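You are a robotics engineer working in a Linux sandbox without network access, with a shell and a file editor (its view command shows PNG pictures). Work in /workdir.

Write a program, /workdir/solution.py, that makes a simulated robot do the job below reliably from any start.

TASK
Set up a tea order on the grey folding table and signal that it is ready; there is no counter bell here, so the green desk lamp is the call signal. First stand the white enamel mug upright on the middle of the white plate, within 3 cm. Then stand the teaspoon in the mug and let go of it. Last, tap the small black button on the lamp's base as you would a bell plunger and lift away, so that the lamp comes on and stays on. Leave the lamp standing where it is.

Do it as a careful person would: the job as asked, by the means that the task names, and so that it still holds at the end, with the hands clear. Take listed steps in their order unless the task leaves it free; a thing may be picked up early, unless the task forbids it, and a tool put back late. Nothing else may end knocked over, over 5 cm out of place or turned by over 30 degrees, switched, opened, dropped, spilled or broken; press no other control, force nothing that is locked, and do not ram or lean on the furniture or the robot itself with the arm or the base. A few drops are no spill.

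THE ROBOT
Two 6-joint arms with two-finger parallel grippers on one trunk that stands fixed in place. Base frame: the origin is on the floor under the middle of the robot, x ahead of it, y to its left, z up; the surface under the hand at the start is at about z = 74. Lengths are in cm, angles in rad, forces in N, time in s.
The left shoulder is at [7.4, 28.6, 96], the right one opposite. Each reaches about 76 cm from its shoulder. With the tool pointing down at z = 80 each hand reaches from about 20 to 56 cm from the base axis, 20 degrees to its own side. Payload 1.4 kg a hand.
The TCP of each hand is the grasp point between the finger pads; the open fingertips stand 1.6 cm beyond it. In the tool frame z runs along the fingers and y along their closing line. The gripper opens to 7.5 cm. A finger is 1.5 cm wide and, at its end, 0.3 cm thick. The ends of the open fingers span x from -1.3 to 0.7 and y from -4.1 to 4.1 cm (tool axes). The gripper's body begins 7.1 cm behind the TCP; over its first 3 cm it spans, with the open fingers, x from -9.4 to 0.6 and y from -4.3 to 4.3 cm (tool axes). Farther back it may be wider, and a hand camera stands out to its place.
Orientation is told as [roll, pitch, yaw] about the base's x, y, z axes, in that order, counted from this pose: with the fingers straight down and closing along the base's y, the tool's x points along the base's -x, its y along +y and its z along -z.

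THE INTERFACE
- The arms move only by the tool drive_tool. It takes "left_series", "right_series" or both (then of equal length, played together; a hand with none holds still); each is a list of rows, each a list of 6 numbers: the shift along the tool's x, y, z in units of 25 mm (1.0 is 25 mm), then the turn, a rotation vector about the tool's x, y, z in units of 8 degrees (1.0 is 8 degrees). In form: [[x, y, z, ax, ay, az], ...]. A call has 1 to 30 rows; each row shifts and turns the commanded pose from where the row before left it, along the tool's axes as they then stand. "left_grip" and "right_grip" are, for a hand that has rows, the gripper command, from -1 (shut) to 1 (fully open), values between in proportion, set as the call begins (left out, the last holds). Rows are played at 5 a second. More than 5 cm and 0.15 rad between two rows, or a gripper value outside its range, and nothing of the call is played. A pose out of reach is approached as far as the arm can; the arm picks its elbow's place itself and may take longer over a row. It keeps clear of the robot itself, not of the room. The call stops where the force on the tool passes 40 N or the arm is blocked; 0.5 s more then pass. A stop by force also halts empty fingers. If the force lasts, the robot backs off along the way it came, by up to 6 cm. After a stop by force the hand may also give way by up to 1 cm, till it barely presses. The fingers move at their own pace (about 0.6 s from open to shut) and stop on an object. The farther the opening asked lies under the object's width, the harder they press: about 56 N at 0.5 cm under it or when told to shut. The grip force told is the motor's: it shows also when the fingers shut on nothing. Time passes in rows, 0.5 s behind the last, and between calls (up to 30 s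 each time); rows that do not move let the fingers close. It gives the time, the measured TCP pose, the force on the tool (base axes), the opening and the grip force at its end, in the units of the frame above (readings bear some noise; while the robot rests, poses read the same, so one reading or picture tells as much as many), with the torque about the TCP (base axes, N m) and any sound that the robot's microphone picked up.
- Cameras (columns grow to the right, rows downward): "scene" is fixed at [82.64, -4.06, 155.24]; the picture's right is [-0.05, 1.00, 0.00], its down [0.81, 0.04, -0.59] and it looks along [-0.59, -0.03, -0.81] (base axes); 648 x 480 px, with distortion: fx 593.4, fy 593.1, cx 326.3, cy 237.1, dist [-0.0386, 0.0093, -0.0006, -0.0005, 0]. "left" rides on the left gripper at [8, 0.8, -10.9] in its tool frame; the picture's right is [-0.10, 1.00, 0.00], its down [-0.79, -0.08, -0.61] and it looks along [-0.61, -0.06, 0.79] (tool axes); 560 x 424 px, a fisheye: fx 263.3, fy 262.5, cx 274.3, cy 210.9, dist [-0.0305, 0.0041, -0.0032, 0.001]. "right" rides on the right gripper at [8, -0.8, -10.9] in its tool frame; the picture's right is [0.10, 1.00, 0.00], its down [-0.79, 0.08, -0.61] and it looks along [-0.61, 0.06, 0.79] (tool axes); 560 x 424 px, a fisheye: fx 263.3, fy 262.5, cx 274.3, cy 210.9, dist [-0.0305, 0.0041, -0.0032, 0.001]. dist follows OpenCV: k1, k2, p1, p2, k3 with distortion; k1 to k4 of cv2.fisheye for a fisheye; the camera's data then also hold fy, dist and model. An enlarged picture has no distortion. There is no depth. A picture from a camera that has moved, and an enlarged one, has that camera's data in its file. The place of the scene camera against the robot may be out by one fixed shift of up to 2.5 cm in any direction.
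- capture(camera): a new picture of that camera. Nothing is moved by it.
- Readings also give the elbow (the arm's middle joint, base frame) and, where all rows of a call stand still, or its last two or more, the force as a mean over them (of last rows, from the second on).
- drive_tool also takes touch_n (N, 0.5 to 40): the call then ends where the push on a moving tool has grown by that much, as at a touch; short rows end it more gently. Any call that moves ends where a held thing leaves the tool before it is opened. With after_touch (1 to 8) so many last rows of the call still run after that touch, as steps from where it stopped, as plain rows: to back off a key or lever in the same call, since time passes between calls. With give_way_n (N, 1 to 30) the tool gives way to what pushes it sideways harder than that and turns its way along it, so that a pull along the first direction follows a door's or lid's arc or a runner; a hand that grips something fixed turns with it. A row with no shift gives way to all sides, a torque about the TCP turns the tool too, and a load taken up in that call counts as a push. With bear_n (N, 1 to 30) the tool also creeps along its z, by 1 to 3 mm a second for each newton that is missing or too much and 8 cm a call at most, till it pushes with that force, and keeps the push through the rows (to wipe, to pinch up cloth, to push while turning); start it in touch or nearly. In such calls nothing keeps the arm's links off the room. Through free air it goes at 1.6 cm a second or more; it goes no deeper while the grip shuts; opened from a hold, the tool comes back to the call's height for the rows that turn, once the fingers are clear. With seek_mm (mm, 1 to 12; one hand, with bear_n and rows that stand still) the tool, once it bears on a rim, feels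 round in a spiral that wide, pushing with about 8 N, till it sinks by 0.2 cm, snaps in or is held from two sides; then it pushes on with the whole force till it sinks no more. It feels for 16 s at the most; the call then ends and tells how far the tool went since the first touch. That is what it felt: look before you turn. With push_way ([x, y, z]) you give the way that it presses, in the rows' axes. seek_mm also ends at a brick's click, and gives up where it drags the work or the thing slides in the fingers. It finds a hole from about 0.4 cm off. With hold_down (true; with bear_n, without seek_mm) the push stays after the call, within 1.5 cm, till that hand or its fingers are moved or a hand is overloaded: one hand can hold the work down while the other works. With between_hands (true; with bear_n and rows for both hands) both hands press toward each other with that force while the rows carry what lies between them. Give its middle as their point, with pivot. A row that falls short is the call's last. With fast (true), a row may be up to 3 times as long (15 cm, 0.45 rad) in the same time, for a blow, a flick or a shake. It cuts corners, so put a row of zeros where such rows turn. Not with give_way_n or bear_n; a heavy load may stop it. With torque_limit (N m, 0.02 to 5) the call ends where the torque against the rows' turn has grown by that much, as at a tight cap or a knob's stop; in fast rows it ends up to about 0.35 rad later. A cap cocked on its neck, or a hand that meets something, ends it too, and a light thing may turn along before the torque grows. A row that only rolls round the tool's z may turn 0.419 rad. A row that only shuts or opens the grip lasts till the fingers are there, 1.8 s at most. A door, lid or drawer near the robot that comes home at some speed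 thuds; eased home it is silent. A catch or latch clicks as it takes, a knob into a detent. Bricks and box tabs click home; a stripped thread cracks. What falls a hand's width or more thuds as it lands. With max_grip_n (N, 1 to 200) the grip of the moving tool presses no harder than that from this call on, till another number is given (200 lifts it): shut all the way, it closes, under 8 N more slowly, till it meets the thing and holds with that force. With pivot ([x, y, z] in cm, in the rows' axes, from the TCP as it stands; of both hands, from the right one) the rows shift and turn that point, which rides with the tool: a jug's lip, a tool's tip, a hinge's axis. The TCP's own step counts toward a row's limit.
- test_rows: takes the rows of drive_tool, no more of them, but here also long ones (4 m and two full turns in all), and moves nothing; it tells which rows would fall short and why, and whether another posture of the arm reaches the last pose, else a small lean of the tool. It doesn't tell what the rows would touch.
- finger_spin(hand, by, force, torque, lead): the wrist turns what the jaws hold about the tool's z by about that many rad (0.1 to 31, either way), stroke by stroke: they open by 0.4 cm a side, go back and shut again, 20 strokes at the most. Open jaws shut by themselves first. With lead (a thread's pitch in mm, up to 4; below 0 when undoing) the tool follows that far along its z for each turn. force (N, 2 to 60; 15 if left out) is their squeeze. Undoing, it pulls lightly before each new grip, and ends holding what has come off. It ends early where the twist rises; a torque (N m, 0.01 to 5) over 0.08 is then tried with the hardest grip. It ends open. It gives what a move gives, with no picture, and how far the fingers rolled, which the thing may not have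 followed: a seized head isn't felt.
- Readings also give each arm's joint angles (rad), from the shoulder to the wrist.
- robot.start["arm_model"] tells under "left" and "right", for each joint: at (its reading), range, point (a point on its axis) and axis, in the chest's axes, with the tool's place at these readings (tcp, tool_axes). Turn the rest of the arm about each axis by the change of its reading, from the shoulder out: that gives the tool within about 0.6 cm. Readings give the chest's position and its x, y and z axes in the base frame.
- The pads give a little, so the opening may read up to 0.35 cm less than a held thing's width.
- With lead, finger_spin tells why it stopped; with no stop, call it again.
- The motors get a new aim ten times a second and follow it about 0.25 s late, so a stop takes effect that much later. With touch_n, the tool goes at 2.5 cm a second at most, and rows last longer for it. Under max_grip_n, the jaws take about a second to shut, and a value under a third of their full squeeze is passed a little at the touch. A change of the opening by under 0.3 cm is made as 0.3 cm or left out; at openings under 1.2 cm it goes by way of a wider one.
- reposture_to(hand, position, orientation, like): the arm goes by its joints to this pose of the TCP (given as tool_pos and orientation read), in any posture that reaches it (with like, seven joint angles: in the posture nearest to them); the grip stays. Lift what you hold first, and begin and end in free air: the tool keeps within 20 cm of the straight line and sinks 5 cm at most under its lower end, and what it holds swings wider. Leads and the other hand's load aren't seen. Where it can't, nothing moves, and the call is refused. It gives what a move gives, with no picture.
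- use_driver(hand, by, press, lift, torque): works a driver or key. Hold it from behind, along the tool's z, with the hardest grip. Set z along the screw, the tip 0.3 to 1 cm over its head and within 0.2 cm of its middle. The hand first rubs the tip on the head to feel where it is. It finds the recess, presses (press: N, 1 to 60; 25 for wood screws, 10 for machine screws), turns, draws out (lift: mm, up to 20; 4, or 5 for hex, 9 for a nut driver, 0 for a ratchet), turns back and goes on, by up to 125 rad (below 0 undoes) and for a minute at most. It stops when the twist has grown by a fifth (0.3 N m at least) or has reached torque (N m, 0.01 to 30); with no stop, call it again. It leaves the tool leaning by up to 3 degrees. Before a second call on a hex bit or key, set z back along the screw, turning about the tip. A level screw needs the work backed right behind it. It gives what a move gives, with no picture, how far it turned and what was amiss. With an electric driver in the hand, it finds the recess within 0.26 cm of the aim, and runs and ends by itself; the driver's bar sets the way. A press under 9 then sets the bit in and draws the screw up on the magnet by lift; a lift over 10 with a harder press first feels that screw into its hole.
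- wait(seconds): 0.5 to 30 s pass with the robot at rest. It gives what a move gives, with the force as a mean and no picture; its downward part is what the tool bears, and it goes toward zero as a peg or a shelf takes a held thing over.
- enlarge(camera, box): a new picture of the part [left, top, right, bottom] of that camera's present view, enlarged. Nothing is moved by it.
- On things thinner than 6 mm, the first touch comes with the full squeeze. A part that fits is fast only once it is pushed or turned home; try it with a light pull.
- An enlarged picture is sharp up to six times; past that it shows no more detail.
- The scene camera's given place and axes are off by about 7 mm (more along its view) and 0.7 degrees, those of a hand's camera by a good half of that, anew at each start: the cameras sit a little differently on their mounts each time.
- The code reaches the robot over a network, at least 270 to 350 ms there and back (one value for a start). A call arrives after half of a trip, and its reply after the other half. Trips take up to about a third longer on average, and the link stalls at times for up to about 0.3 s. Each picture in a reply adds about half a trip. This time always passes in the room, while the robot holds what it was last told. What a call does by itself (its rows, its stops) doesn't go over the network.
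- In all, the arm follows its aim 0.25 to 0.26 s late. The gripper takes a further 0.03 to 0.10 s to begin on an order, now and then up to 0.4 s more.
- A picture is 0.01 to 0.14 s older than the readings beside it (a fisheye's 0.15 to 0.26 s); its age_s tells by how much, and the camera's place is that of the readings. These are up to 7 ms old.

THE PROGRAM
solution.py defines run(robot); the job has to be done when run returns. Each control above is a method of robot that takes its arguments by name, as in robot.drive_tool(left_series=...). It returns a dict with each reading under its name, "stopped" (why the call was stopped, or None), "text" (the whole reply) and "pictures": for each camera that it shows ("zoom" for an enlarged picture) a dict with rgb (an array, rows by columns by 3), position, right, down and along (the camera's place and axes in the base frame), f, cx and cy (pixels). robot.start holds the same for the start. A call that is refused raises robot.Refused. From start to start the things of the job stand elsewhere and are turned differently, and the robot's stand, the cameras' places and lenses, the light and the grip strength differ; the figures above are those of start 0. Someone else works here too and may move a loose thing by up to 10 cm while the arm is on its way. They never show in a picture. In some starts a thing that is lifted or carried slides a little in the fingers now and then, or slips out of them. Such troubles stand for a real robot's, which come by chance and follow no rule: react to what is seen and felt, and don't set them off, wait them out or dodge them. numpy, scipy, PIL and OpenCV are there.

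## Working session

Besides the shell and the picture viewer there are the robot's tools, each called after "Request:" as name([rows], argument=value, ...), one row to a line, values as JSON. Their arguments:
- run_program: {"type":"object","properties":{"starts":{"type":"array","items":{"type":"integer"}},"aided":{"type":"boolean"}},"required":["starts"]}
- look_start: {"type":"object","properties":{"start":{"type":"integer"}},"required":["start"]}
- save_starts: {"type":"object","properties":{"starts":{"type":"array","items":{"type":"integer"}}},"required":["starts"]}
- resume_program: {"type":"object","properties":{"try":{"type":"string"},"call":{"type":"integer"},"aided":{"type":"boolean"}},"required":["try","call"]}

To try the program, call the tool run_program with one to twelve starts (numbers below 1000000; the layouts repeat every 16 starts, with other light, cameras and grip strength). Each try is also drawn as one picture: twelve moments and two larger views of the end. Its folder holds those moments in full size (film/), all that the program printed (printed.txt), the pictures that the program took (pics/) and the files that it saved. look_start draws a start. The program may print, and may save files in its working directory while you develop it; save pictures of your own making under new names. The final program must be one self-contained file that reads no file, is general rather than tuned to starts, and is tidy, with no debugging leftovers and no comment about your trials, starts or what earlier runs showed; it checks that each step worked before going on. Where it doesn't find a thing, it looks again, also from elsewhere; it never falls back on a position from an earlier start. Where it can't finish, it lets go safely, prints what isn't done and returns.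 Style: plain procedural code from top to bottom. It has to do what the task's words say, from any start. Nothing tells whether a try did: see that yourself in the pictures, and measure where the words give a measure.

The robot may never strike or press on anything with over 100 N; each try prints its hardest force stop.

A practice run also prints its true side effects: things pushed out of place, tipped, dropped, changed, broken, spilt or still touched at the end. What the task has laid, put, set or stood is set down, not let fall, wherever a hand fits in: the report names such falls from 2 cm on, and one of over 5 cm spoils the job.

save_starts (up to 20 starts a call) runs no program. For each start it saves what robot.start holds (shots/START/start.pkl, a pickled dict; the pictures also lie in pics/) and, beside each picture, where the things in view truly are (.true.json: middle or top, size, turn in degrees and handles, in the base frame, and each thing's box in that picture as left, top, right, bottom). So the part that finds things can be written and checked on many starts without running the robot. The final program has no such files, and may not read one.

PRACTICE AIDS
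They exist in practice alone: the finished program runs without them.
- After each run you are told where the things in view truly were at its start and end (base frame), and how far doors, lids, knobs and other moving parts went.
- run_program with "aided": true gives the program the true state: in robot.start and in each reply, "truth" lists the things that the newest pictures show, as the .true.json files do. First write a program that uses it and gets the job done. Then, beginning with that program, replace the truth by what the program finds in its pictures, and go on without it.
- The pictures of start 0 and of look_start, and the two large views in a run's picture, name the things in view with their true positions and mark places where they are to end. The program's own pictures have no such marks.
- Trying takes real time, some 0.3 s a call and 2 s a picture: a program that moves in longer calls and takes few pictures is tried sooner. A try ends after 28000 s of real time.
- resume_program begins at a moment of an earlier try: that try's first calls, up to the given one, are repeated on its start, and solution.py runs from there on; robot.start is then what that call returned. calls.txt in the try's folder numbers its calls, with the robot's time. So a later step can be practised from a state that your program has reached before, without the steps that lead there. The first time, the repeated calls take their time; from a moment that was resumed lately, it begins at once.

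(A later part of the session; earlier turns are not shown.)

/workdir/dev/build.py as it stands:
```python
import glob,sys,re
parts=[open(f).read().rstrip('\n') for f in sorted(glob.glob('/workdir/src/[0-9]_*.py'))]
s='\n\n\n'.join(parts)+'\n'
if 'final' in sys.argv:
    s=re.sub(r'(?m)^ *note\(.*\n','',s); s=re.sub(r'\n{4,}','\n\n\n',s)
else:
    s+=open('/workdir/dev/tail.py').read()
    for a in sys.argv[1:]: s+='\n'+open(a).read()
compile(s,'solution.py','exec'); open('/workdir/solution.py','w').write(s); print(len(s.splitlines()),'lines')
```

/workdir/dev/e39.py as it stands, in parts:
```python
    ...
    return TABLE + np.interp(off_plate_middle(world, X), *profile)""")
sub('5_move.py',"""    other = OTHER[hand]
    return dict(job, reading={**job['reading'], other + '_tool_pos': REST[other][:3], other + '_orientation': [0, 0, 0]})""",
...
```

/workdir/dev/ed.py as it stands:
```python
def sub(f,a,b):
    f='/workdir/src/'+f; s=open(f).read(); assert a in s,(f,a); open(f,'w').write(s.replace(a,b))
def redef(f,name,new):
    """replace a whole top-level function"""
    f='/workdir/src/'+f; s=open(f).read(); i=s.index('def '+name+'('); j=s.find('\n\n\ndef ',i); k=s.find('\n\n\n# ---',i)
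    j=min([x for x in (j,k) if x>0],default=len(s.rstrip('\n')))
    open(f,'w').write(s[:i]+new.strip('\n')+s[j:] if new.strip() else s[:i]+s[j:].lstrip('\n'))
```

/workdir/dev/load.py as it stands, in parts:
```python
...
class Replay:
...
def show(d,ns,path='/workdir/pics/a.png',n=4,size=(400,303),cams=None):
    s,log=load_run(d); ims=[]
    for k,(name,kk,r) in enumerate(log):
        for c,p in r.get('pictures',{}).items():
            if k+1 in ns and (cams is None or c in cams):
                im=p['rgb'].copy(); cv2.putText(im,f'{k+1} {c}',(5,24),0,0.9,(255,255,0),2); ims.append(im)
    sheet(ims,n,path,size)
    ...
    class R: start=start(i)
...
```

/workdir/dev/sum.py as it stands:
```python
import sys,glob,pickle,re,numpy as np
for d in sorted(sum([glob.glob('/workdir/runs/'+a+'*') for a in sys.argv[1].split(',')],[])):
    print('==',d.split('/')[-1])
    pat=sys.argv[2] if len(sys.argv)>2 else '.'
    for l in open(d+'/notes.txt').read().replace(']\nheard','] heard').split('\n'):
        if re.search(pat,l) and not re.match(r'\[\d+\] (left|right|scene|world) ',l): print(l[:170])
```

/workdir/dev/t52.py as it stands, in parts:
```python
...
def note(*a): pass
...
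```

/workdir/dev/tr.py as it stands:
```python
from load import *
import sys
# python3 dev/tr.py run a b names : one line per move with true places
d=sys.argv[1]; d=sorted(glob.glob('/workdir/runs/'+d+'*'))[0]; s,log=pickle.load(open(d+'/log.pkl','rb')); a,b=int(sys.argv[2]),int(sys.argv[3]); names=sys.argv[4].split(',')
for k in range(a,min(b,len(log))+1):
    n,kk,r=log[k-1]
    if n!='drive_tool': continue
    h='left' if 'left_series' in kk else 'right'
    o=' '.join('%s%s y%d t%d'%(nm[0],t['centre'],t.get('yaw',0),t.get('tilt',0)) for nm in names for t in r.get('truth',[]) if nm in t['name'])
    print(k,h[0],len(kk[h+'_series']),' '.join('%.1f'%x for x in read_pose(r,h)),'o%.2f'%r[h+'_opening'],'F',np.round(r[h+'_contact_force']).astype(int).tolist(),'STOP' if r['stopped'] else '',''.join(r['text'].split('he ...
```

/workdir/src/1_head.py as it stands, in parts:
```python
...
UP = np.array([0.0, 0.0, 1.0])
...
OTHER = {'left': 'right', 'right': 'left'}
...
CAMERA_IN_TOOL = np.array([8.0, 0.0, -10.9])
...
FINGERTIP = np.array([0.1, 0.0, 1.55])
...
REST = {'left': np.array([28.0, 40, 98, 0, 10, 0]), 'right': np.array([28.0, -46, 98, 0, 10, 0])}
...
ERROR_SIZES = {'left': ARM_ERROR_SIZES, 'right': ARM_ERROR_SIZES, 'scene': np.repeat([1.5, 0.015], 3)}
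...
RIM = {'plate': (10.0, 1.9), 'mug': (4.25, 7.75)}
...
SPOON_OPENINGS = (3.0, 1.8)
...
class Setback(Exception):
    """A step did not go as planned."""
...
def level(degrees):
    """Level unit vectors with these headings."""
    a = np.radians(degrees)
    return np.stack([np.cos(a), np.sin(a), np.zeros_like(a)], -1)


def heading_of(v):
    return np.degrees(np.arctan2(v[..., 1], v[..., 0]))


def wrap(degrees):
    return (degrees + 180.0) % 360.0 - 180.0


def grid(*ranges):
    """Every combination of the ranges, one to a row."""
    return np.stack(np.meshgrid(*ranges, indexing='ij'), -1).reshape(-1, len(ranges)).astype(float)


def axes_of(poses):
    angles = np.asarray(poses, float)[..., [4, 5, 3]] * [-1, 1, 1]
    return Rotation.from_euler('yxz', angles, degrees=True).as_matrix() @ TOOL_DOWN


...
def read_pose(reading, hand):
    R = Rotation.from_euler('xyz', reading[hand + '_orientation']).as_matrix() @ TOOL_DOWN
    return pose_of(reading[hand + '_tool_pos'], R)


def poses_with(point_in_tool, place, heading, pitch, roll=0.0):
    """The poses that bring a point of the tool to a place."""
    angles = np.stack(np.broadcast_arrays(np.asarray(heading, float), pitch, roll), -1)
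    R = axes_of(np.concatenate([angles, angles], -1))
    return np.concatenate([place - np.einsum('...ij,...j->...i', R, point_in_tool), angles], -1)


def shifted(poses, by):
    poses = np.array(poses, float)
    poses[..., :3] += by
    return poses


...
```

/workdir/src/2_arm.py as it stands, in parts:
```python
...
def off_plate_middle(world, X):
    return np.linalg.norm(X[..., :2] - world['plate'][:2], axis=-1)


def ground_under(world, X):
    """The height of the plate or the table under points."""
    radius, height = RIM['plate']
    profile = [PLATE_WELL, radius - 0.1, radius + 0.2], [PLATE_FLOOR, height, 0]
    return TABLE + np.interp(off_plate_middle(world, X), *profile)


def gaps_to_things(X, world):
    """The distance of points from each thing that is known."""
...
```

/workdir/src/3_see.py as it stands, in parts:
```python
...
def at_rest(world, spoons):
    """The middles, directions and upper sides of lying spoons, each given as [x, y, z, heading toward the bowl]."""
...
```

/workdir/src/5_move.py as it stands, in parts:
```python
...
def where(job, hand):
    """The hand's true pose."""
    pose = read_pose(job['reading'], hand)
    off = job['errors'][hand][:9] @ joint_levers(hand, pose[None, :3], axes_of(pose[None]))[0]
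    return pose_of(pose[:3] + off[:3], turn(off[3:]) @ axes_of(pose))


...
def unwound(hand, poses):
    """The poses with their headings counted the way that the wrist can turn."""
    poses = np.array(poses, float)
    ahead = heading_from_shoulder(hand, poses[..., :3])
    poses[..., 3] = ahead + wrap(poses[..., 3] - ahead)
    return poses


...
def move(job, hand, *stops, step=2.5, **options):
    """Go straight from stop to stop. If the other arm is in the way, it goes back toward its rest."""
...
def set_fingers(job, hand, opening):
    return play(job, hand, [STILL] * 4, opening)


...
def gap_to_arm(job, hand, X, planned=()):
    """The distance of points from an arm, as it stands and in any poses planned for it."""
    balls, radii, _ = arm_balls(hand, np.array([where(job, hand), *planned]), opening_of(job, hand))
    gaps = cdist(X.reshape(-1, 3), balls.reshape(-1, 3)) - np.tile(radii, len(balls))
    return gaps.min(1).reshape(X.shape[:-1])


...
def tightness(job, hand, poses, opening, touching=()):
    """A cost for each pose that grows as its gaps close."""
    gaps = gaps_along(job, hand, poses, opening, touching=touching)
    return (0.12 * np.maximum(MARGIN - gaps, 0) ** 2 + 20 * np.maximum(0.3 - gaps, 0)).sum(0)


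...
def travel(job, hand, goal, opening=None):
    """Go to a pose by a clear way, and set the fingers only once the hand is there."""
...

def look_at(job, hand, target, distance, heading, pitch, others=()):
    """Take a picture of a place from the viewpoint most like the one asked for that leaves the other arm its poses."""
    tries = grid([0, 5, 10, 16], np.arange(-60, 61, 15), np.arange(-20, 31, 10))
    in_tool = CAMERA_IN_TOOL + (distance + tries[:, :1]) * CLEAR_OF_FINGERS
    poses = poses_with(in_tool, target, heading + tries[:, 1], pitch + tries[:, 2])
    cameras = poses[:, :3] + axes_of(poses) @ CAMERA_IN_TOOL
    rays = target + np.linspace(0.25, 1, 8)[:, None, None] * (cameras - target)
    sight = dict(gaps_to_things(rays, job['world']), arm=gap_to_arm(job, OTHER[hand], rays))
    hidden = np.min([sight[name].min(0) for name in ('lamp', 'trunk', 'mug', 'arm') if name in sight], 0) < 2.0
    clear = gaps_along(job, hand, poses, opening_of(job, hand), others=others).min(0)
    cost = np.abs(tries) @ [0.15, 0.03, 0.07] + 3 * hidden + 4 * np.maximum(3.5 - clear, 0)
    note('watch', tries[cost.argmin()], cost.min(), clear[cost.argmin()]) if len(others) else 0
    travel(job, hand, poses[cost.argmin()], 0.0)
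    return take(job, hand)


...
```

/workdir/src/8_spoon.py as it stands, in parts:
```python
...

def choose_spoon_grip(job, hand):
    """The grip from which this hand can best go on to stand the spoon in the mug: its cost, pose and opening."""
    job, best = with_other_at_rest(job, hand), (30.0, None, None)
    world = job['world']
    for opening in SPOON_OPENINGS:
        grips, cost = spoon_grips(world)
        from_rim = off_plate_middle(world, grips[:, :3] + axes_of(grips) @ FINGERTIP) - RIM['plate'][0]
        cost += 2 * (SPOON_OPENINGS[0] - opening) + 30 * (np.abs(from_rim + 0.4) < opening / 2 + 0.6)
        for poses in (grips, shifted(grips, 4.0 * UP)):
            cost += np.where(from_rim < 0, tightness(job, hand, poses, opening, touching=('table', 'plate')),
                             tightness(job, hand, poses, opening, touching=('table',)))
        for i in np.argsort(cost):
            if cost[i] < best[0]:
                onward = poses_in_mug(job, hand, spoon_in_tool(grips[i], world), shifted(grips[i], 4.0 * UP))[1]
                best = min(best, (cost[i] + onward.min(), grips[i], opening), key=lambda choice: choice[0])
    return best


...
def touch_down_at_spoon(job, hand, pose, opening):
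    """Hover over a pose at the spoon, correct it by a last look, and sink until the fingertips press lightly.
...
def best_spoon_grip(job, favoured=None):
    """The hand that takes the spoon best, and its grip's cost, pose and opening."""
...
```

```bash
cd /workdir && cat > dev/t62.py <<'EOF'
from load import *
import load
from multiprocessing import Pool
def any_grip(job, hand, places, rolls, rimgap):
    world = job['world']; spoon = world['spoon']; best = (99, None)
    for opening in SPOON_OPENINGS:
        along, slant, flip, lean = grid(places, np.arange(-40, 51, 10), [0, 1], rolls).T
        place, heading = spoon[:3] + along[:, None] * level(spoon[3]), wrap(spoon[3] + 180 * flip)
        place[:, 2] = ground_under(world, place)
        roll = lean * np.sign(level(heading + 90) @ (spoon[:3] - world['plate']))
        grips = poses_with(FINGERTIP, place, heading, slant * (1 - 2 * flip), roll)
        cost = np.abs(slant) / 30 + np.abs(along + 1) / 2 + np.abs(lean - 7) / 6 + 2 * (3 - opening)
        from_rim = off_plate_middle(world, place) - 10
        if rimgap == 'old': cost += 30 * (np.abs(from_rim + 0.4) < opening / 2 + 0.6)
        else:
            tips = place + np.array([-1, 1])[:, None, None] * (opening / 2 + .3) * level(heading + 90)
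            r = np.vstack([off_plate_middle(world, tips), from_rim + 10]) - 10
            cost += 30 * ((r.max(0) > -0.6) & (r.min(0) < 0.9))
        for poses in (grips, shifted(grips, 4.0 * UP)):
            cost += np.where(from_rim < 0, tightness(job, hand, poses, opening, touching=('table', 'plate')), tightness(job, hand, poses, opening, touching=('table',)))
        i = cost.argmin()
        if cost[i] < best[0]: best = (cost[i], along[i], slant[i], lean[i], opening)
    return best
def one(i):
    rng = np.random.default_rng(i)
    plate, lamp = [((32.6,5.2),(59.2,20.3)),((35.7,-10),(64.2,15.3)),((35.9,-16.4),(59.2,10.3)),((44.8,-12.8),(59.2,15.3)),((40.2,-6.5),(59.2,20.3)),((33.3,-.7),(59.2,20.3))][i % 6]
    world = {'plate': np.r_[plate, 75.9], 'lamp': np.r_[lamp, -90.0], 'mug': np.r_[plate[0], plate[1] + .7, 82.5], 'handle': -90.0}
    while True:
        c = np.r_[plate, 0] + rng.uniform(4.5, 12) * level(rng.uniform(20, 160)); h = rng.uniform(-180, 180)
        pts = c + np.linspace(-7, 7, 15)[:, None] * level(h)
        if (np.linalg.norm(pts[:, :2] - world['mug'][:2], axis=1) > 4.4 + np.interp(np.linspace(-7,7,15),[2,4.5,7],[0,1,0])).all(): break
    world['spoon'] = np.r_[c, h]; world['spoon'][:3] = at_rest(world, world['spoon'][None])[0][0]
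    reading = {}
    for hd in REST: reading.update({hd + '_tool_pos': REST[hd][:3], hd + '_orientation': [0, 0, 0], hd + '_opening': 0})
    job = {'world': world, 'reading': reading, 'errors': {n: 0 * s for n, s in ERROR_SIZES.items()}, 'load': {'left': [], 'right': []}}
    P = np.arange(-5.5, 2.1, 0.75)
    out = [min(any_grip(job, hd, *v)[0] for hd in REST) for v in ((P, [7], 'old'), (P, [7], 'new'), (P, [7, -5, -15], 'new'))]
    return [off_plate_middle(world, c), off_plate_middle(world, c + 4.7 * level(h))] + out
with Pool(2) as p: R = np.array(p.map(one, range(120)))
print((R[:, 2:] <= 12).mean(0)); print(np.round(R[R[:, 3] > 12], 1).tolist())
EOF
time OMP_NUM_THREADS=1 python3 dev/t62.py
```

```text
[0.69166667 0.69166667 0.80833333]
[[9.3, 6.7, 45.8, 45.8, 11.4], [10.5, 8.5, 40.6, 40.6, 8.2], [9.2, 11.8, 36.8, 36.8, 35.1], [9.9, 11.4, 32.0, 32.0, 32.0], [9.4, 10.4, 32.9, 32.9, 32.8], [7.0, 10.6, 51.6, 44.1, 9.8], [6.9, 10.4, 33.2, 33.2, 6.7], [9.8, 10.7, 14.5, 31.6, 31.6], [10.1, 7.3, 21.9, 22.0, 5.6], [7.4, 8.2, 31.8, 30.4, 7.0], [9.2, 11.5, 31.9, 31.9, 31.9], [11.6, 7.8, 22.4, 28.7, 5.1], [9.1, 10.0, 32.2, 32.2, 32.2], [11.5, 15.9, 18.0, 18.0, 5.6], [8.8, 12.5, 24.4, 24.4, 11.6], [8.9, 10.3, 33.4, 33.4, 32.9], [8.7, 9.8, 32.7, 32.7, 32.7], [10.8, 9.6, 41.5, 41.5, 41.5], [9.6, 12.6, 31.3, 31.3, 31.3], [10.8, 14.4, 34.8, 34.8, 8.6], [10.0, 13.2, 6.2, 30.9, 30.9], [8.8, 8.2, 16.6, 16.6, 9.3], [7.3, 7.3, 41.0, 41.0, 6.8], [8.8, 11.0, 32.0, 32.0, 32.0], [9.0, 10.6, 32.0, 32.0, 32.0], [10.0, 9.8, 34.5, 34.5, 11.4], [9.6, 11.8, 32.2, 32.2, 32.2], [8.3, 9.2, 32.9, 32.9, 32.9], [10.4, 12.2, 51.1, 51.1, 50.7], [11.2, 13.0, 12.7, 42.7, 37.2], [11.0, 12.8, 15.8, 45.8, 42.9], [9.4, 10.8, 33.0, 33.0, 33.0], [9.4, 10.4, 32.4, 32.4, 32.4], [9.1, 9.8, 35.7, 35.7, 33.8], [10.0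, 12.7, 34.2, 34.2, 34.2], [9.8, 10.9, 31.6, 31.6, 31.6], [8.1, 7.5, 15.5, 14.1, 9.3]]
real	0m54.404s
user	1m40.423s
sys	0m5.217s
```

```bash
cd /workdir && grep -n "def touch_down_at_spoon" -A 36 src/8_spoon.py
```

```text
90:def touch_down_at_spoon(job, hand, pose, opening):
91-    """Hover over a pose at the spoon, correct it by a last look, and sink until the fingertips press lightly.
92-
93-    Gives the corrected pose, and how far the command has run ahead of the hand.
94-    """
95-    world, seen = job['world'], job['world']['spoon']
96-    travel(job, hand, shifted(pose, 4.0 * UP), opening)
97-    spoon, scores = refine_spoon([take(job, hand)], world, seen)
98-    note('near spoon', spoon, spoon - seen, scores)
99-    if scores[0] < SPOON_SHOWS:
100-        raise Setback('the teaspoon is no longer where it was')
101-    world['spoon'], turned = spoon, spoon[3] - seen[3]
102-    pose = np.r_[spoon[:3] + turn(np.radians(turned) * UP) @ (pose[:3] - seen[:3]), pose[3] + turned, pose[4:]]
103-    settle(job, hand, shifted(pose, 2.0 * UP), 0.2)
104-    return pose, feel_down(job, hand, pose, 1.8)
105-
106-
107-def slide_spoon_clear(job, hand):
108-    """Set the shut fingertips in the bowl of a spoon that lies too tight for a grip, and draw it toward free table."""
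109-    world = job['world']
110-    bowl = world['spoon'][:3] + SPOON_BOWL * level(world['spoon'][3])
111-    bowl[2] = ground_under(world, bowl) + 0.3
112-    ways = 6.0 * level(np.arange(0, 360, 20))
113-    places = [world['plate'][:2], world['lamp'][:2], job['spoon home'][:2]]
114-    to_plate, to_lamp, to_home = cdist(places, (bowl + ways)[:, :2])
115-    way = ways[(np.minimum(np.minimum(to_plate, to_lamp), 17) - 0.5 * to_home).argmax()]
116-    poses = poses_with(FINGERTIP, bowl, *grid(np.arange(-90, 91, 15), [0, 15]).T)
117-    note('slide', bowl, way)
118-    touch_down_at_spoon(job, hand, poses[tightness(job, hand, poses, 0.0, touching=('table',)).argmin()], 0.0)
119-    move(job, hand, shifted(where(job, hand), way), step=0.6)
120-    move(job, hand, shifted(where(job, hand), 6.0 * UP))
121-    world['spoon'][:3] += way
122-
123-
124-def grasp_spoon(job, hand, grip, opening):
125-    grip, lead = touch_down_at_spoon(job, hand, grip, opening)
126-    stopped = set_fingers(job, hand, 0.0)
```

```bash
cd /workdir && python3 -c "
import sys; sys.path.insert(0,'dev')
from load import *
show('029_start81',[128,151,197],n=3,size=(420,318))"
```

```text
(no output)
```

View /workdir/pics/a.png

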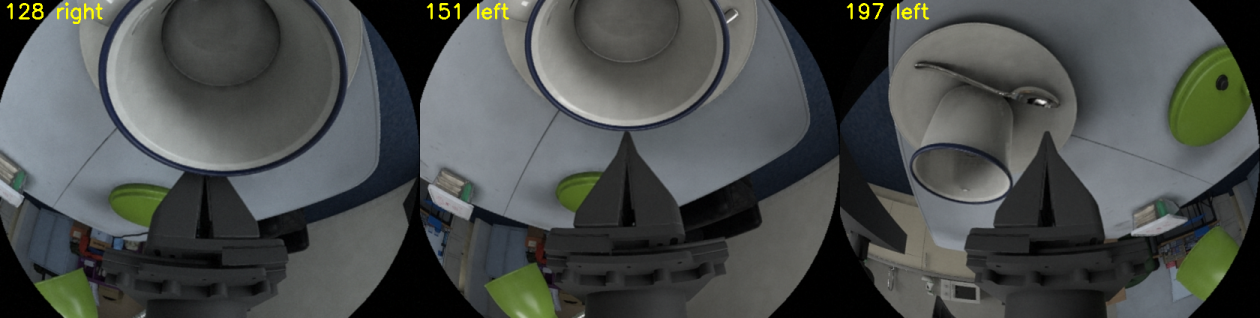

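```bash
cd /workdir && grep -n "def look_at" -A 16 src/5_move.py | grep -n note; cat > dev/e63.py <<'EOF'
from ed import *
sub('5_move.py','''    cameras = poses[:, :3] + axes_of(poses) @ CAMERA_IN_TOOL
    rays = target + np.linspace(0.25, 1, 8)[:, None, None] * (cameras - target)
    sight = dict(gaps_to_things(rays, job['world']), arm=gap_to_arm(job, OTHER[hand], rays))
    hidden = np.min([sight[name].min(0) for name in ('lamp', 'trunk', 'mug', 'arm') if name in sight], 0) < 2.0
''','''    hidden = sight_gap(job, hand, poses, target) < 2.0
''')
sub('5_move.py','def look_at(','''def sight_gap(job, hand, poses, target):
    """For each pose, how closely the line from the hand's camera to a place passes anything tall."""
    cameras = poses[:, :3] + axes_of(poses) @ CAMERA_IN_TOOL
    rays = target + np.linspace(0.25, 1, 8)[:, None, None] * (cameras - target)
    gaps = dict(gaps_to_things(rays, job['world']), arm=gap_to_arm(job, OTHER[hand], rays))
    return np.min([gaps[name].min(0) for name in ('lamp', 'trunk', 'mug', 'arm') if name in gaps], 0)


def look_at(''')
sub('8_spoon.py','''    note('slide', bowl, way)
    touch_down_at_spoon(job, hand, poses[tightness(job, hand, poses, 0.0, touching=('table',)).argmin()], 0.0)
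    move(job, hand, shifted(where(job, hand), way), step=0.6)
''','''    note('slide', bowl, way)
    cost = tightness(job, hand, poses, 0.0, touching=('table',)) + spoon_hidden(job, hand, poses)
    lead = touch_down_at_spoon(job, hand, poses[cost.argmin()], 0.0)[1]
    course = np.linspace(0, 1, 7)[:, None] * way
    rise = np.maximum.accumulate(ground_under(world, bowl + course)) - ground_under(world, bowl)
    eased = lead * (off_plate_middle(world, bowl) < RIM['plate'][0])
    move(job, hand, *shifted(np.tile(where(job, hand), (7, 1)), course + (rise + eased)[:, None] * UP), step=0.6)
''')
sub('8_spoon.py','def choose_spoon_grip(','''def spoon_hidden(job, hand, poses):
    """A cost for poses from above which the hand could not see the lying spoon."""
    return 3.0 * (sight_gap(job, hand, shifted(poses, 4.0 * UP), job['world']['spoon'][:3]) < 0.2)


def choose_spoon_grip(''')
sub('8_spoon.py','''        for poses in (grips, shifted(grips, 4.0 * UP)):
''','''        cost += spoon_hidden(job, hand, grips)
        for poses in (grips, shifted(grips, 4.0 * UP)):
''')
EOF
python3 dev/e63.py && cat > dev/p_drop2.py <<'EOF'
# practice only: the first carry lays the spoon on the plate where it cannot be gripped; the lamp is skipped
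_put = put_spoon_in
def put_spoon_in(job, hand):
    if job.get('dropped'): return _put(job, hand)
    job['dropped'] = True
    w = job['world']; rng = np.random.default_rng(int(abs(job['errors']['left'][0] * 1e6)))
    pose = where(job, hand); found = []
    for _ in range(60):
        a = heading_of(job['spoon home'][:3] - w['plate']) + rng.uniform(-60, 60); r = rng.uniform(5.5, 9.5); t = rng.choice([-1, 1]) * rng.uniform(50, 100)
        c = w['plate'] + r * level(a); h = a + t
        goal = poses_with(job['hold'][0], c + 2.0 * UP, pose[3] + wrap(h - w['spoon'][3]), pose[4])
        if tightness(job, hand, unwound(hand, goal[None]), 2.0)[0] > 2.5: continue
        s = np.r_[c, h]; s[:3] = at_rest(w, s[None])[0][0]
        if best_spoon_grip(dict(job, world=dict(w, spoon=s)))[1] > 14: break
    note('DROP at r', r, t)
    travel(job, hand, shifted(goal, 3 * UP)); move(job, hand, goal)
    set_fingers(job, hand, 2.0); set_fingers(job, hand, 0.0); move(job, hand, shifted(goal, 6 * UP))
    raise Setback('dropped')
def switch_lamp_on(job): pass
EOF
python3 dev/build.py dev/p_drop2.py
```

```text
12:187-    note('watch', tries[cost.argmin()], cost.min(), clear[cost.argmin()]) if len(others) else 0
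1689 lines
```

Request:
run_program(starts=[81,84,86,87], aided=true)

```text
start 81: the program ran to its end; ended at 296 s after 159 calls; force stops 0; side effects: none; picture: runs/030_start81/film.png
truly, at the start (base frame, cm): enamel mug middle [56.9, -7.5, 78.0], turned -90.0 degrees; side plate middle [32.6, 5.2, 75.0], turned -151.0 degrees; teaspoon middle [32.4, 24.4, 74.7], turned 2.0 degrees; lamp button middle [54.2, 22.3, 76.6], slid to -0.0 (shut 0.0, open 0.3); lamp neck middle [59.5, 23.7, 91.3], turned to 0.2 degrees (shut -35.0, open 30.0); lamp gooseneck middle [60.7, 18.2, 96.7], turned to -0.0 degrees (shut -70.0, open 70.0); lamp shade middle [62.7, 11.4, 97.9], turned to 0.0 degrees (shut -50.0, open 40.0); desk lamp middle [59.2, 20.3, 80.8], turned -90.0 degrees; packet of labels middle [60.8, 33.6, 74.6], turned -90.0 degrees
truly, at the end (base frame, cm): enamel mug middle [31.6, 3.1, 78.6], turned -87.0 degrees; side plate middle [32.7, 5.2, 75.0], turned -150.0 degrees; teaspoon middle [31.0, 6.3, 80.4], turned -51.0 degrees; lamp button middle [54.2, 22.3, 76.6], slid to -0.0 (shut 0.0, open 0.3); lamp neck middle [59.5, 23.7, 91.3], turned to 0.2 degrees (shut -35.0, open 30.0); lamp gooseneck middle [60.7, 18.2, 96.7], turned to -0.0 degrees (shut -70.0, open 70.0); packet of labels middle [60.8, 33.6, 74.6], turned -90.0 degrees; desk lamp middle [59.2, 20.3, 80.8], turned -90.0 degrees
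truly, parts that move: lamp button slides from 0 (shut) to 3 (open) mm: -0 at the start, -0 to -0 on the way, -0 at the end; lamp neck turns from -35 (shut) to 30 (open) degrees: 0.2 at the start, 0.2 to 0.2 on the way, 0.2 at the end; lamp gooseneck turns from -70 (shut) to 70 (open) degrees: -0 at the start, -0 to -0 on the way, -0 at the end; lamp shade turns from -50 (shut) to 40 (open) degrees: 0 at the start, 0 to 0 on the way, 0 at the end; locking tongue turns from 0 (shut) to 60 (open) degrees: -6 at the start, -6 to -6 on the way, -6 at the end
Done: mug on the plate
Trying the teaspoon again: dropped
Done: teaspoon in the mug
Done: lamp on

start 84: the program ran to its end; ended at 377 s after 209 calls; force stops 0; side effects: none; picture: runs/030_start84/film.png
truly, at the start (base frame, cm): enamel mug middle [63.0, -24.6, 78.0], turned -90.0 degrees; side plate middle [35.7, -10.0, 75.0], turned 104.0 degrees; teaspoon middle [45.7, 19.8, 74.7], turned -110.0 degrees; lamp button middle [59.2, 17.3, 76.6], slid to -0.0 (shut 0.0, open 0.3); lamp gooseneck middle [65.7, 13.2, 96.7], turned to -0.0 degrees (shut -70.0, open 70.0); lamp neck middle [64.5, 18.7, 91.3], turned to 0.2 degrees (shut -35.0, open 30.0); lamp shade middle [67.7, 6.4, 97.9], turned to 0.0 degrees (shut -50.0, open 40.0)
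truly, at the end (base frame, cm): enamel mug middle [36.0, -11.1, 78.6], turned -89.0 degrees; side plate middle [35.6, -9.9, 75.0], turned 103.0 degrees; teaspoon middle [37.8, -8.1, 80.8], turned -177.0 degrees; lamp button middle [59.2, 17.3, 76.6], slid to -0.0 (shut 0.0, open 0.3); lamp neck middle [64.5, 18.7, 91.3], turned to 0.2 degrees (shut -35.0, open 30.0); lamp gooseneck middle [65.7, 13.2, 96.7], turned to -0.0 degrees (shut -70.0, open 70.0); packet of labels middle [65.8, 28.6, 74.6], turned -90.0 degrees
truly, parts that move: lamp button slides from 0 (shut) to 3 (open) mm: -0 at the start, -0 to -0 on the way, -0 at the end; lamp gooseneck turns from -70 (shut) to 70 (open) degrees: -0 at the start, -0 to -0 on the way, -0 at the end; lamp neck turns from -35 (shut) to 30 (open) degrees: 0.2 at the start, 0.2 to 0.2 on the way, 0.2 at the end; lamp shade turns from -50 (shut) to 40 (open) degrees: 0 at the start, 0 to 0 on the way, 0 at the end; locking tongue turns from 0 (shut) to 60 (open) degrees: -6 at the start, -6 to -6 on the way, -6 at the end; locking tab turns from 0 (shut) to 90 (open) degrees: -0 at the start, -0 to -0 on the way, -0 at the end
Done: mug on the plate
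Trying the teaspoon again: dropped
Trying the teaspoon again: the right hand did not arrive: out of reach
Done: teaspoon in the mug
Done: lamp on

start 86: the program ran to its end; ended at 276 s after 158 calls; force stops 0; side effects: none; picture: runs/030_start86/film.png
truly, at the start (base frame, cm): enamel mug middle [61.3, -6.4, 78.0], turned -90.0 degrees; side plate middle [35.9, -16.4, 75.0], turned 106.0 degrees; teaspoon middle [30.2, 21.9, 74.7], turned -119.0 degrees; lamp button middle [54.2, 12.3, 76.6], slid to -0.0 (shut 0.0, open 0.3); lamp neck middle [59.5, 13.7, 91.3], turned to 0.2 degrees (shut -35.0, open 30.0); lamp gooseneck middle [60.7, 8.2, 96.7], turned to -0.0 degrees (shut -70.0, open 70.0); lamp shade middle [62.7, 1.4, 97.9], turned to 0.0 degrees (shut -50.0, open 40.0); desk lamp middle [59.2, 10.3, 80.8], turned -90.0 degrees; packet of labels middle [60.8, 23.6, 74.6], turned -90.0 degrees
truly, at the end (base frame, cm): enamel mug middle [35.8, -17.0, 78.6], turned -97.0 degrees; side plate middle [36.0, -16.2, 75.0], turned 108.0 degrees; teaspoon middle [37.1, -13.8, 80.5], turned -129.0 degrees; lamp button middle [54.2, 12.3, 76.6], slid to -0.0 (shut 0.0, open 0.3); lamp neck middle [59.5, 13.7, 91.3], turned to 0.2 degrees (shut -35.0, open 30.0)
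truly, parts that move: lamp button slides from 0 (shut) to 3 (open) mm: -0 at the start, -0 to -0 on the way, -0 at the end; lamp neck turns from -35 (shut) to 30 (open) degrees: 0.2 at the start, 0.2 to 0.2 on the way, 0.2 at the end; lamp gooseneck turns from -70 (shut) to 70 (open) degrees: -0 at the start, -0 to -0 on the way, -0 at the end; lamp shade turns from -50 (shut) to 40 (open) degrees: 0 at the start, 0 to 0 on the way, 0 at the end
Done: mug on the plate
Trying the teaspoon again: dropped
Done: teaspoon in the mug
Done: lamp on

start 87: the program ran to its end; ended at 359 s after 217 calls; force stops 0; side effects: none; picture: runs/030_start87/film.png
truly, at the start (base frame, cm): enamel mug middle [54.8, -18.8, 78.0], turned -90.0 degrees; side plate middle [34.8, -8.0, 75.0], turned 63.0 degrees; teaspoon middle [39.8, 20.3, 74.7], turned -158.0 degrees; lamp button middle [54.2, 22.3, 76.6], slid to -0.0 (shut 0.0, open 0.3); lamp gooseneck middle [60.7, 18.2, 96.7], turned to -0.0 degrees (shut -70.0, open 70.0); lamp neck middle [59.5, 23.7, 91.3], turned to 0.2 degrees (shut -35.0, open 30.0); lamp shade middle [62.7, 11.4, 97.9], turned to 0.0 degrees (shut -50.0, open 40.0); desk lamp middle [59.2, 20.3, 80.8], turned -90.0 degrees; packet of labels middle [60.8, 33.6, 74.6], turned -90.0 degrees
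truly, at the end (base frame, cm): enamel mug middle [35.0, -8.8, 78.6], turned -78.0 degrees; side plate middle [34.6, -8.0, 75.0], turned 63.0 degrees; teaspoon middle [36.2, -8.4, 80.4], turned 162.0 degrees; lamp button middle [54.2, 22.3, 76.6], slid to -0.0 (shut 0.0, open 0.3); lamp neck middle [59.5, 23.7, 91.3], turned to 0.2 degrees (shut -35.0, open 30.0); lamp gooseneck middle [60.7, 18.2, 96.7], turned to -0.0 degrees (shut -70.0, open 70.0); packet of labels middle [60.8, 33.6, 74.6], turned -90.0 degrees; desk lamp middle [59.2, 20.3, 80.8], turned -90.0 degrees; lamp shade middle [62.7, 11.4, 97.9], turned to 0.0 degrees (shut -50.0, open 40.0)
truly, parts that move: lamp button slides from 0 (shut) to 3 (open) mm: -0 at the start, -0 to -0 on the way, -0 at the end; lamp gooseneck turns from -70 (shut) to 70 (open) degrees: -0 at the start, -0 to -0 on the way, -0 at the end; lamp neck turns from -35 (shut) to 30 (open) degrees: 0.2 at the start, 0.2 to 0.2 on the way, 0.2 at the end; lamp shade turns from -50 (shut) to 40 (open) degrees: 0 at the start, 0 to 0 on the way, 0 at the end; locking tongue turns from 0 (shut) to 60 (open) degrees: -6 at the start, -6 to -6 on the way, -6 at the end; locking tab turns from 0 (shut) to 90 (open) degrees: -0 at the start, -0 to -0 on the way, -0 at the end
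Done: mug on the plate
Trying the teaspoon again: dropped
Done: teaspoon in the mug
Done: lamp on
```

```bash
cd /workdir && python3 dev/sum.py 030 'DROP|slide|mug stands|set down' | cut -c1-110; python3 dev/tr.py 030_start81 56 72 mug | cut -c1-120 | tail -9; python3 - <<'EOF'
import sys; sys.path.insert(0,'/workdir/dev')
from load import *
for d in ('029_start84','030_start84'):
    s,log=pickle.load(open('/workdir/runs/'+d+'/log.pkl','rb'))
    for k,(n,kk,r) in enumerate(log):
        if 'out of reach' in r.get('text',''):
            h='left' if 'left_series' in kk else 'right'
            print(d,k+1,h,len(kk[h+'_series']),np.round(read_pose(log[k-1][2],h) if h+'_tool_pos' in log[k-1][2] else 0,1),np.round(read_pose(r,h),1),r[h+'_joint angles'] if h+'_joint angles' in r else '',[l[:260] for l in r['text'].split('\n') if 'out of reach' in l])
EOF
```

```text
== 030_start81
[28] mug stands [57.08, -5.6, 81.75] [32.37, 5.27, 75.9] 27.52
[68] set down 1.27 [32.53, 6.13, 74.59] [32.39, 5.32, 75.9]
[78] mug stands [32.53, 5.87, 82.68] [32.43, 5.4, 75.9] 0.95
[96] DROP at r 8.77 -94.71
== 030_start84
[28] mug stands [62.44, -21.61, 81.75] [34.84, -9.15, 75.9] 30.88
[75] set down 1.28 [34.99, -8.25, 74.64] [34.88, -9.04, 75.9]
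[85] mug stands [35.11, -8.27, 82.58] [34.89, -9.0, 75.9] 0.76
[105] DROP at r 8.14 85.87
[125] slide [29.02, -4.61, 75.37] [-1.04, 5.91, 0.0]
[147] slide [28.96, -4.39, 75.42] [-1.04, 5.91, 0.0]
== 030_start86
[28] mug stands [60.74, -6.04, 81.75] [34.98, -16.99, 75.9] 27.99
[75] set down 1.11 [35.25, -15.97, 74.4] [34.97, -16.96, 75.9]
[85] mug stands [35.08, -16.14, 82.41] [34.92, -16.97, 75.9] 0.84
[101] DROP at r 8.77 84.75
== 030_start87
[28] mug stands [55.42, -15.59, 81.75] [34.97, -6.99, 75.9] 22.76
[76] set down 1.22 [34.95, -6.12, 74.41] [35.01, -6.91, 75.9]
[86] mug stands [34.58, -5.25, 82.6] [34.93, -7.02, 75.9] 1.8
[107] DROP at r 9.46 95.19
[176] mug stands [35.41, -8.53, 82.57] [34.9, -7.03, 75.9] 2.95
[200] set down 1.15 [34.79, -6.42, 74.65] [34.9, -7.03, 75.9]
[210] mug stands [35.05, -6.58, 82.54] [34.91, -7.02, 75.9] 1.02
64 r 1 29.1 6.7 81.6 59.7 19.7 1.1 o0.69 F [-1, -2, 0]   m[32.6 4.2 79.1] y-84 t2
65 r 1 29.1 6.8 81.2 59.7 19.8 1.1 o0.69 F [1, 1, 1]   m[32.7 4.3 78.7] y-84 t2
66 r 1 29.2 6.8 81.2 59.6 19.8 1.1 o0.69 F [-4, -5, 3]   m[32.7 4.3 78.7] y-84 t2
67 r 1 29.2 6.8 81.2 59.6 19.8 1.1 o0.69 F [0, 1, 4]   m[32.7 4.3 78.7] y-84 t2
68 r 1 29.2 6.8 81.2 59.7 19.8 1.0 o0.69 F [-2, -2, 5]   m[32.7 4.3 78.7] y-84 t2
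69 r 2 29.2 6.8 81.2 59.7 19.8 1.0 o0.69 F [-2, -2, 2]   m[32.7 4.3 78.7] y-84 t2
70 r 4 29.2 6.8 81.2 59.7 19.8 1.0 o3.60 F [-2, 1, -1]   m[32.6 4.4 78.6] y-84 t0
71 r 6 28.2 5.0 86.0 59.6 19.3 1.1 o3.60 F [3, 4, -1]   m[32.6 4.4 78.6] y-84 t0
72 l 15 28.4 39.9 98.3 -2.1 9.5 1.2 o0.00 F [-2, -2, -3]   m[32.6 4.4 78.6] y-84 t0
029_start84 145 left 20 [ 36.9  -3.   80.2  31.4 -20.7   3.3] [ 44.7   2.6  88.   92.1 -24.2  -2.8] [0.415, 0.565, 0.0, 1.642, 0.698, 1.215, 2.054] ['left hand out of reach, approached as far as the arm can: row 17 (row 17: joint 6 at its end (1 is at the shoulder); short by 2.0 cm and 0.0 rad)']
030_start84 126 right 21 [ 27.3 -47.   98.    1.7  10.7  -1.7] [ 23.  -26.8  90.1  24.   13.5  -1.3] [0.213, -0.415, 0.0, 2.454, 0.869, 1.543, -0.204] ["right hand out of reach, approached as far as the arm can: row 10 (row 10: the arm would meet the robot's body; short by 0.7 cm and 0.017 rad)"]
```

```bash
cd /workdir && python3 dev/build.py final && python3 dev/lint.py && cp solution.py solution_final_v2.py
```

```text
1601 lines
undefined set()
```

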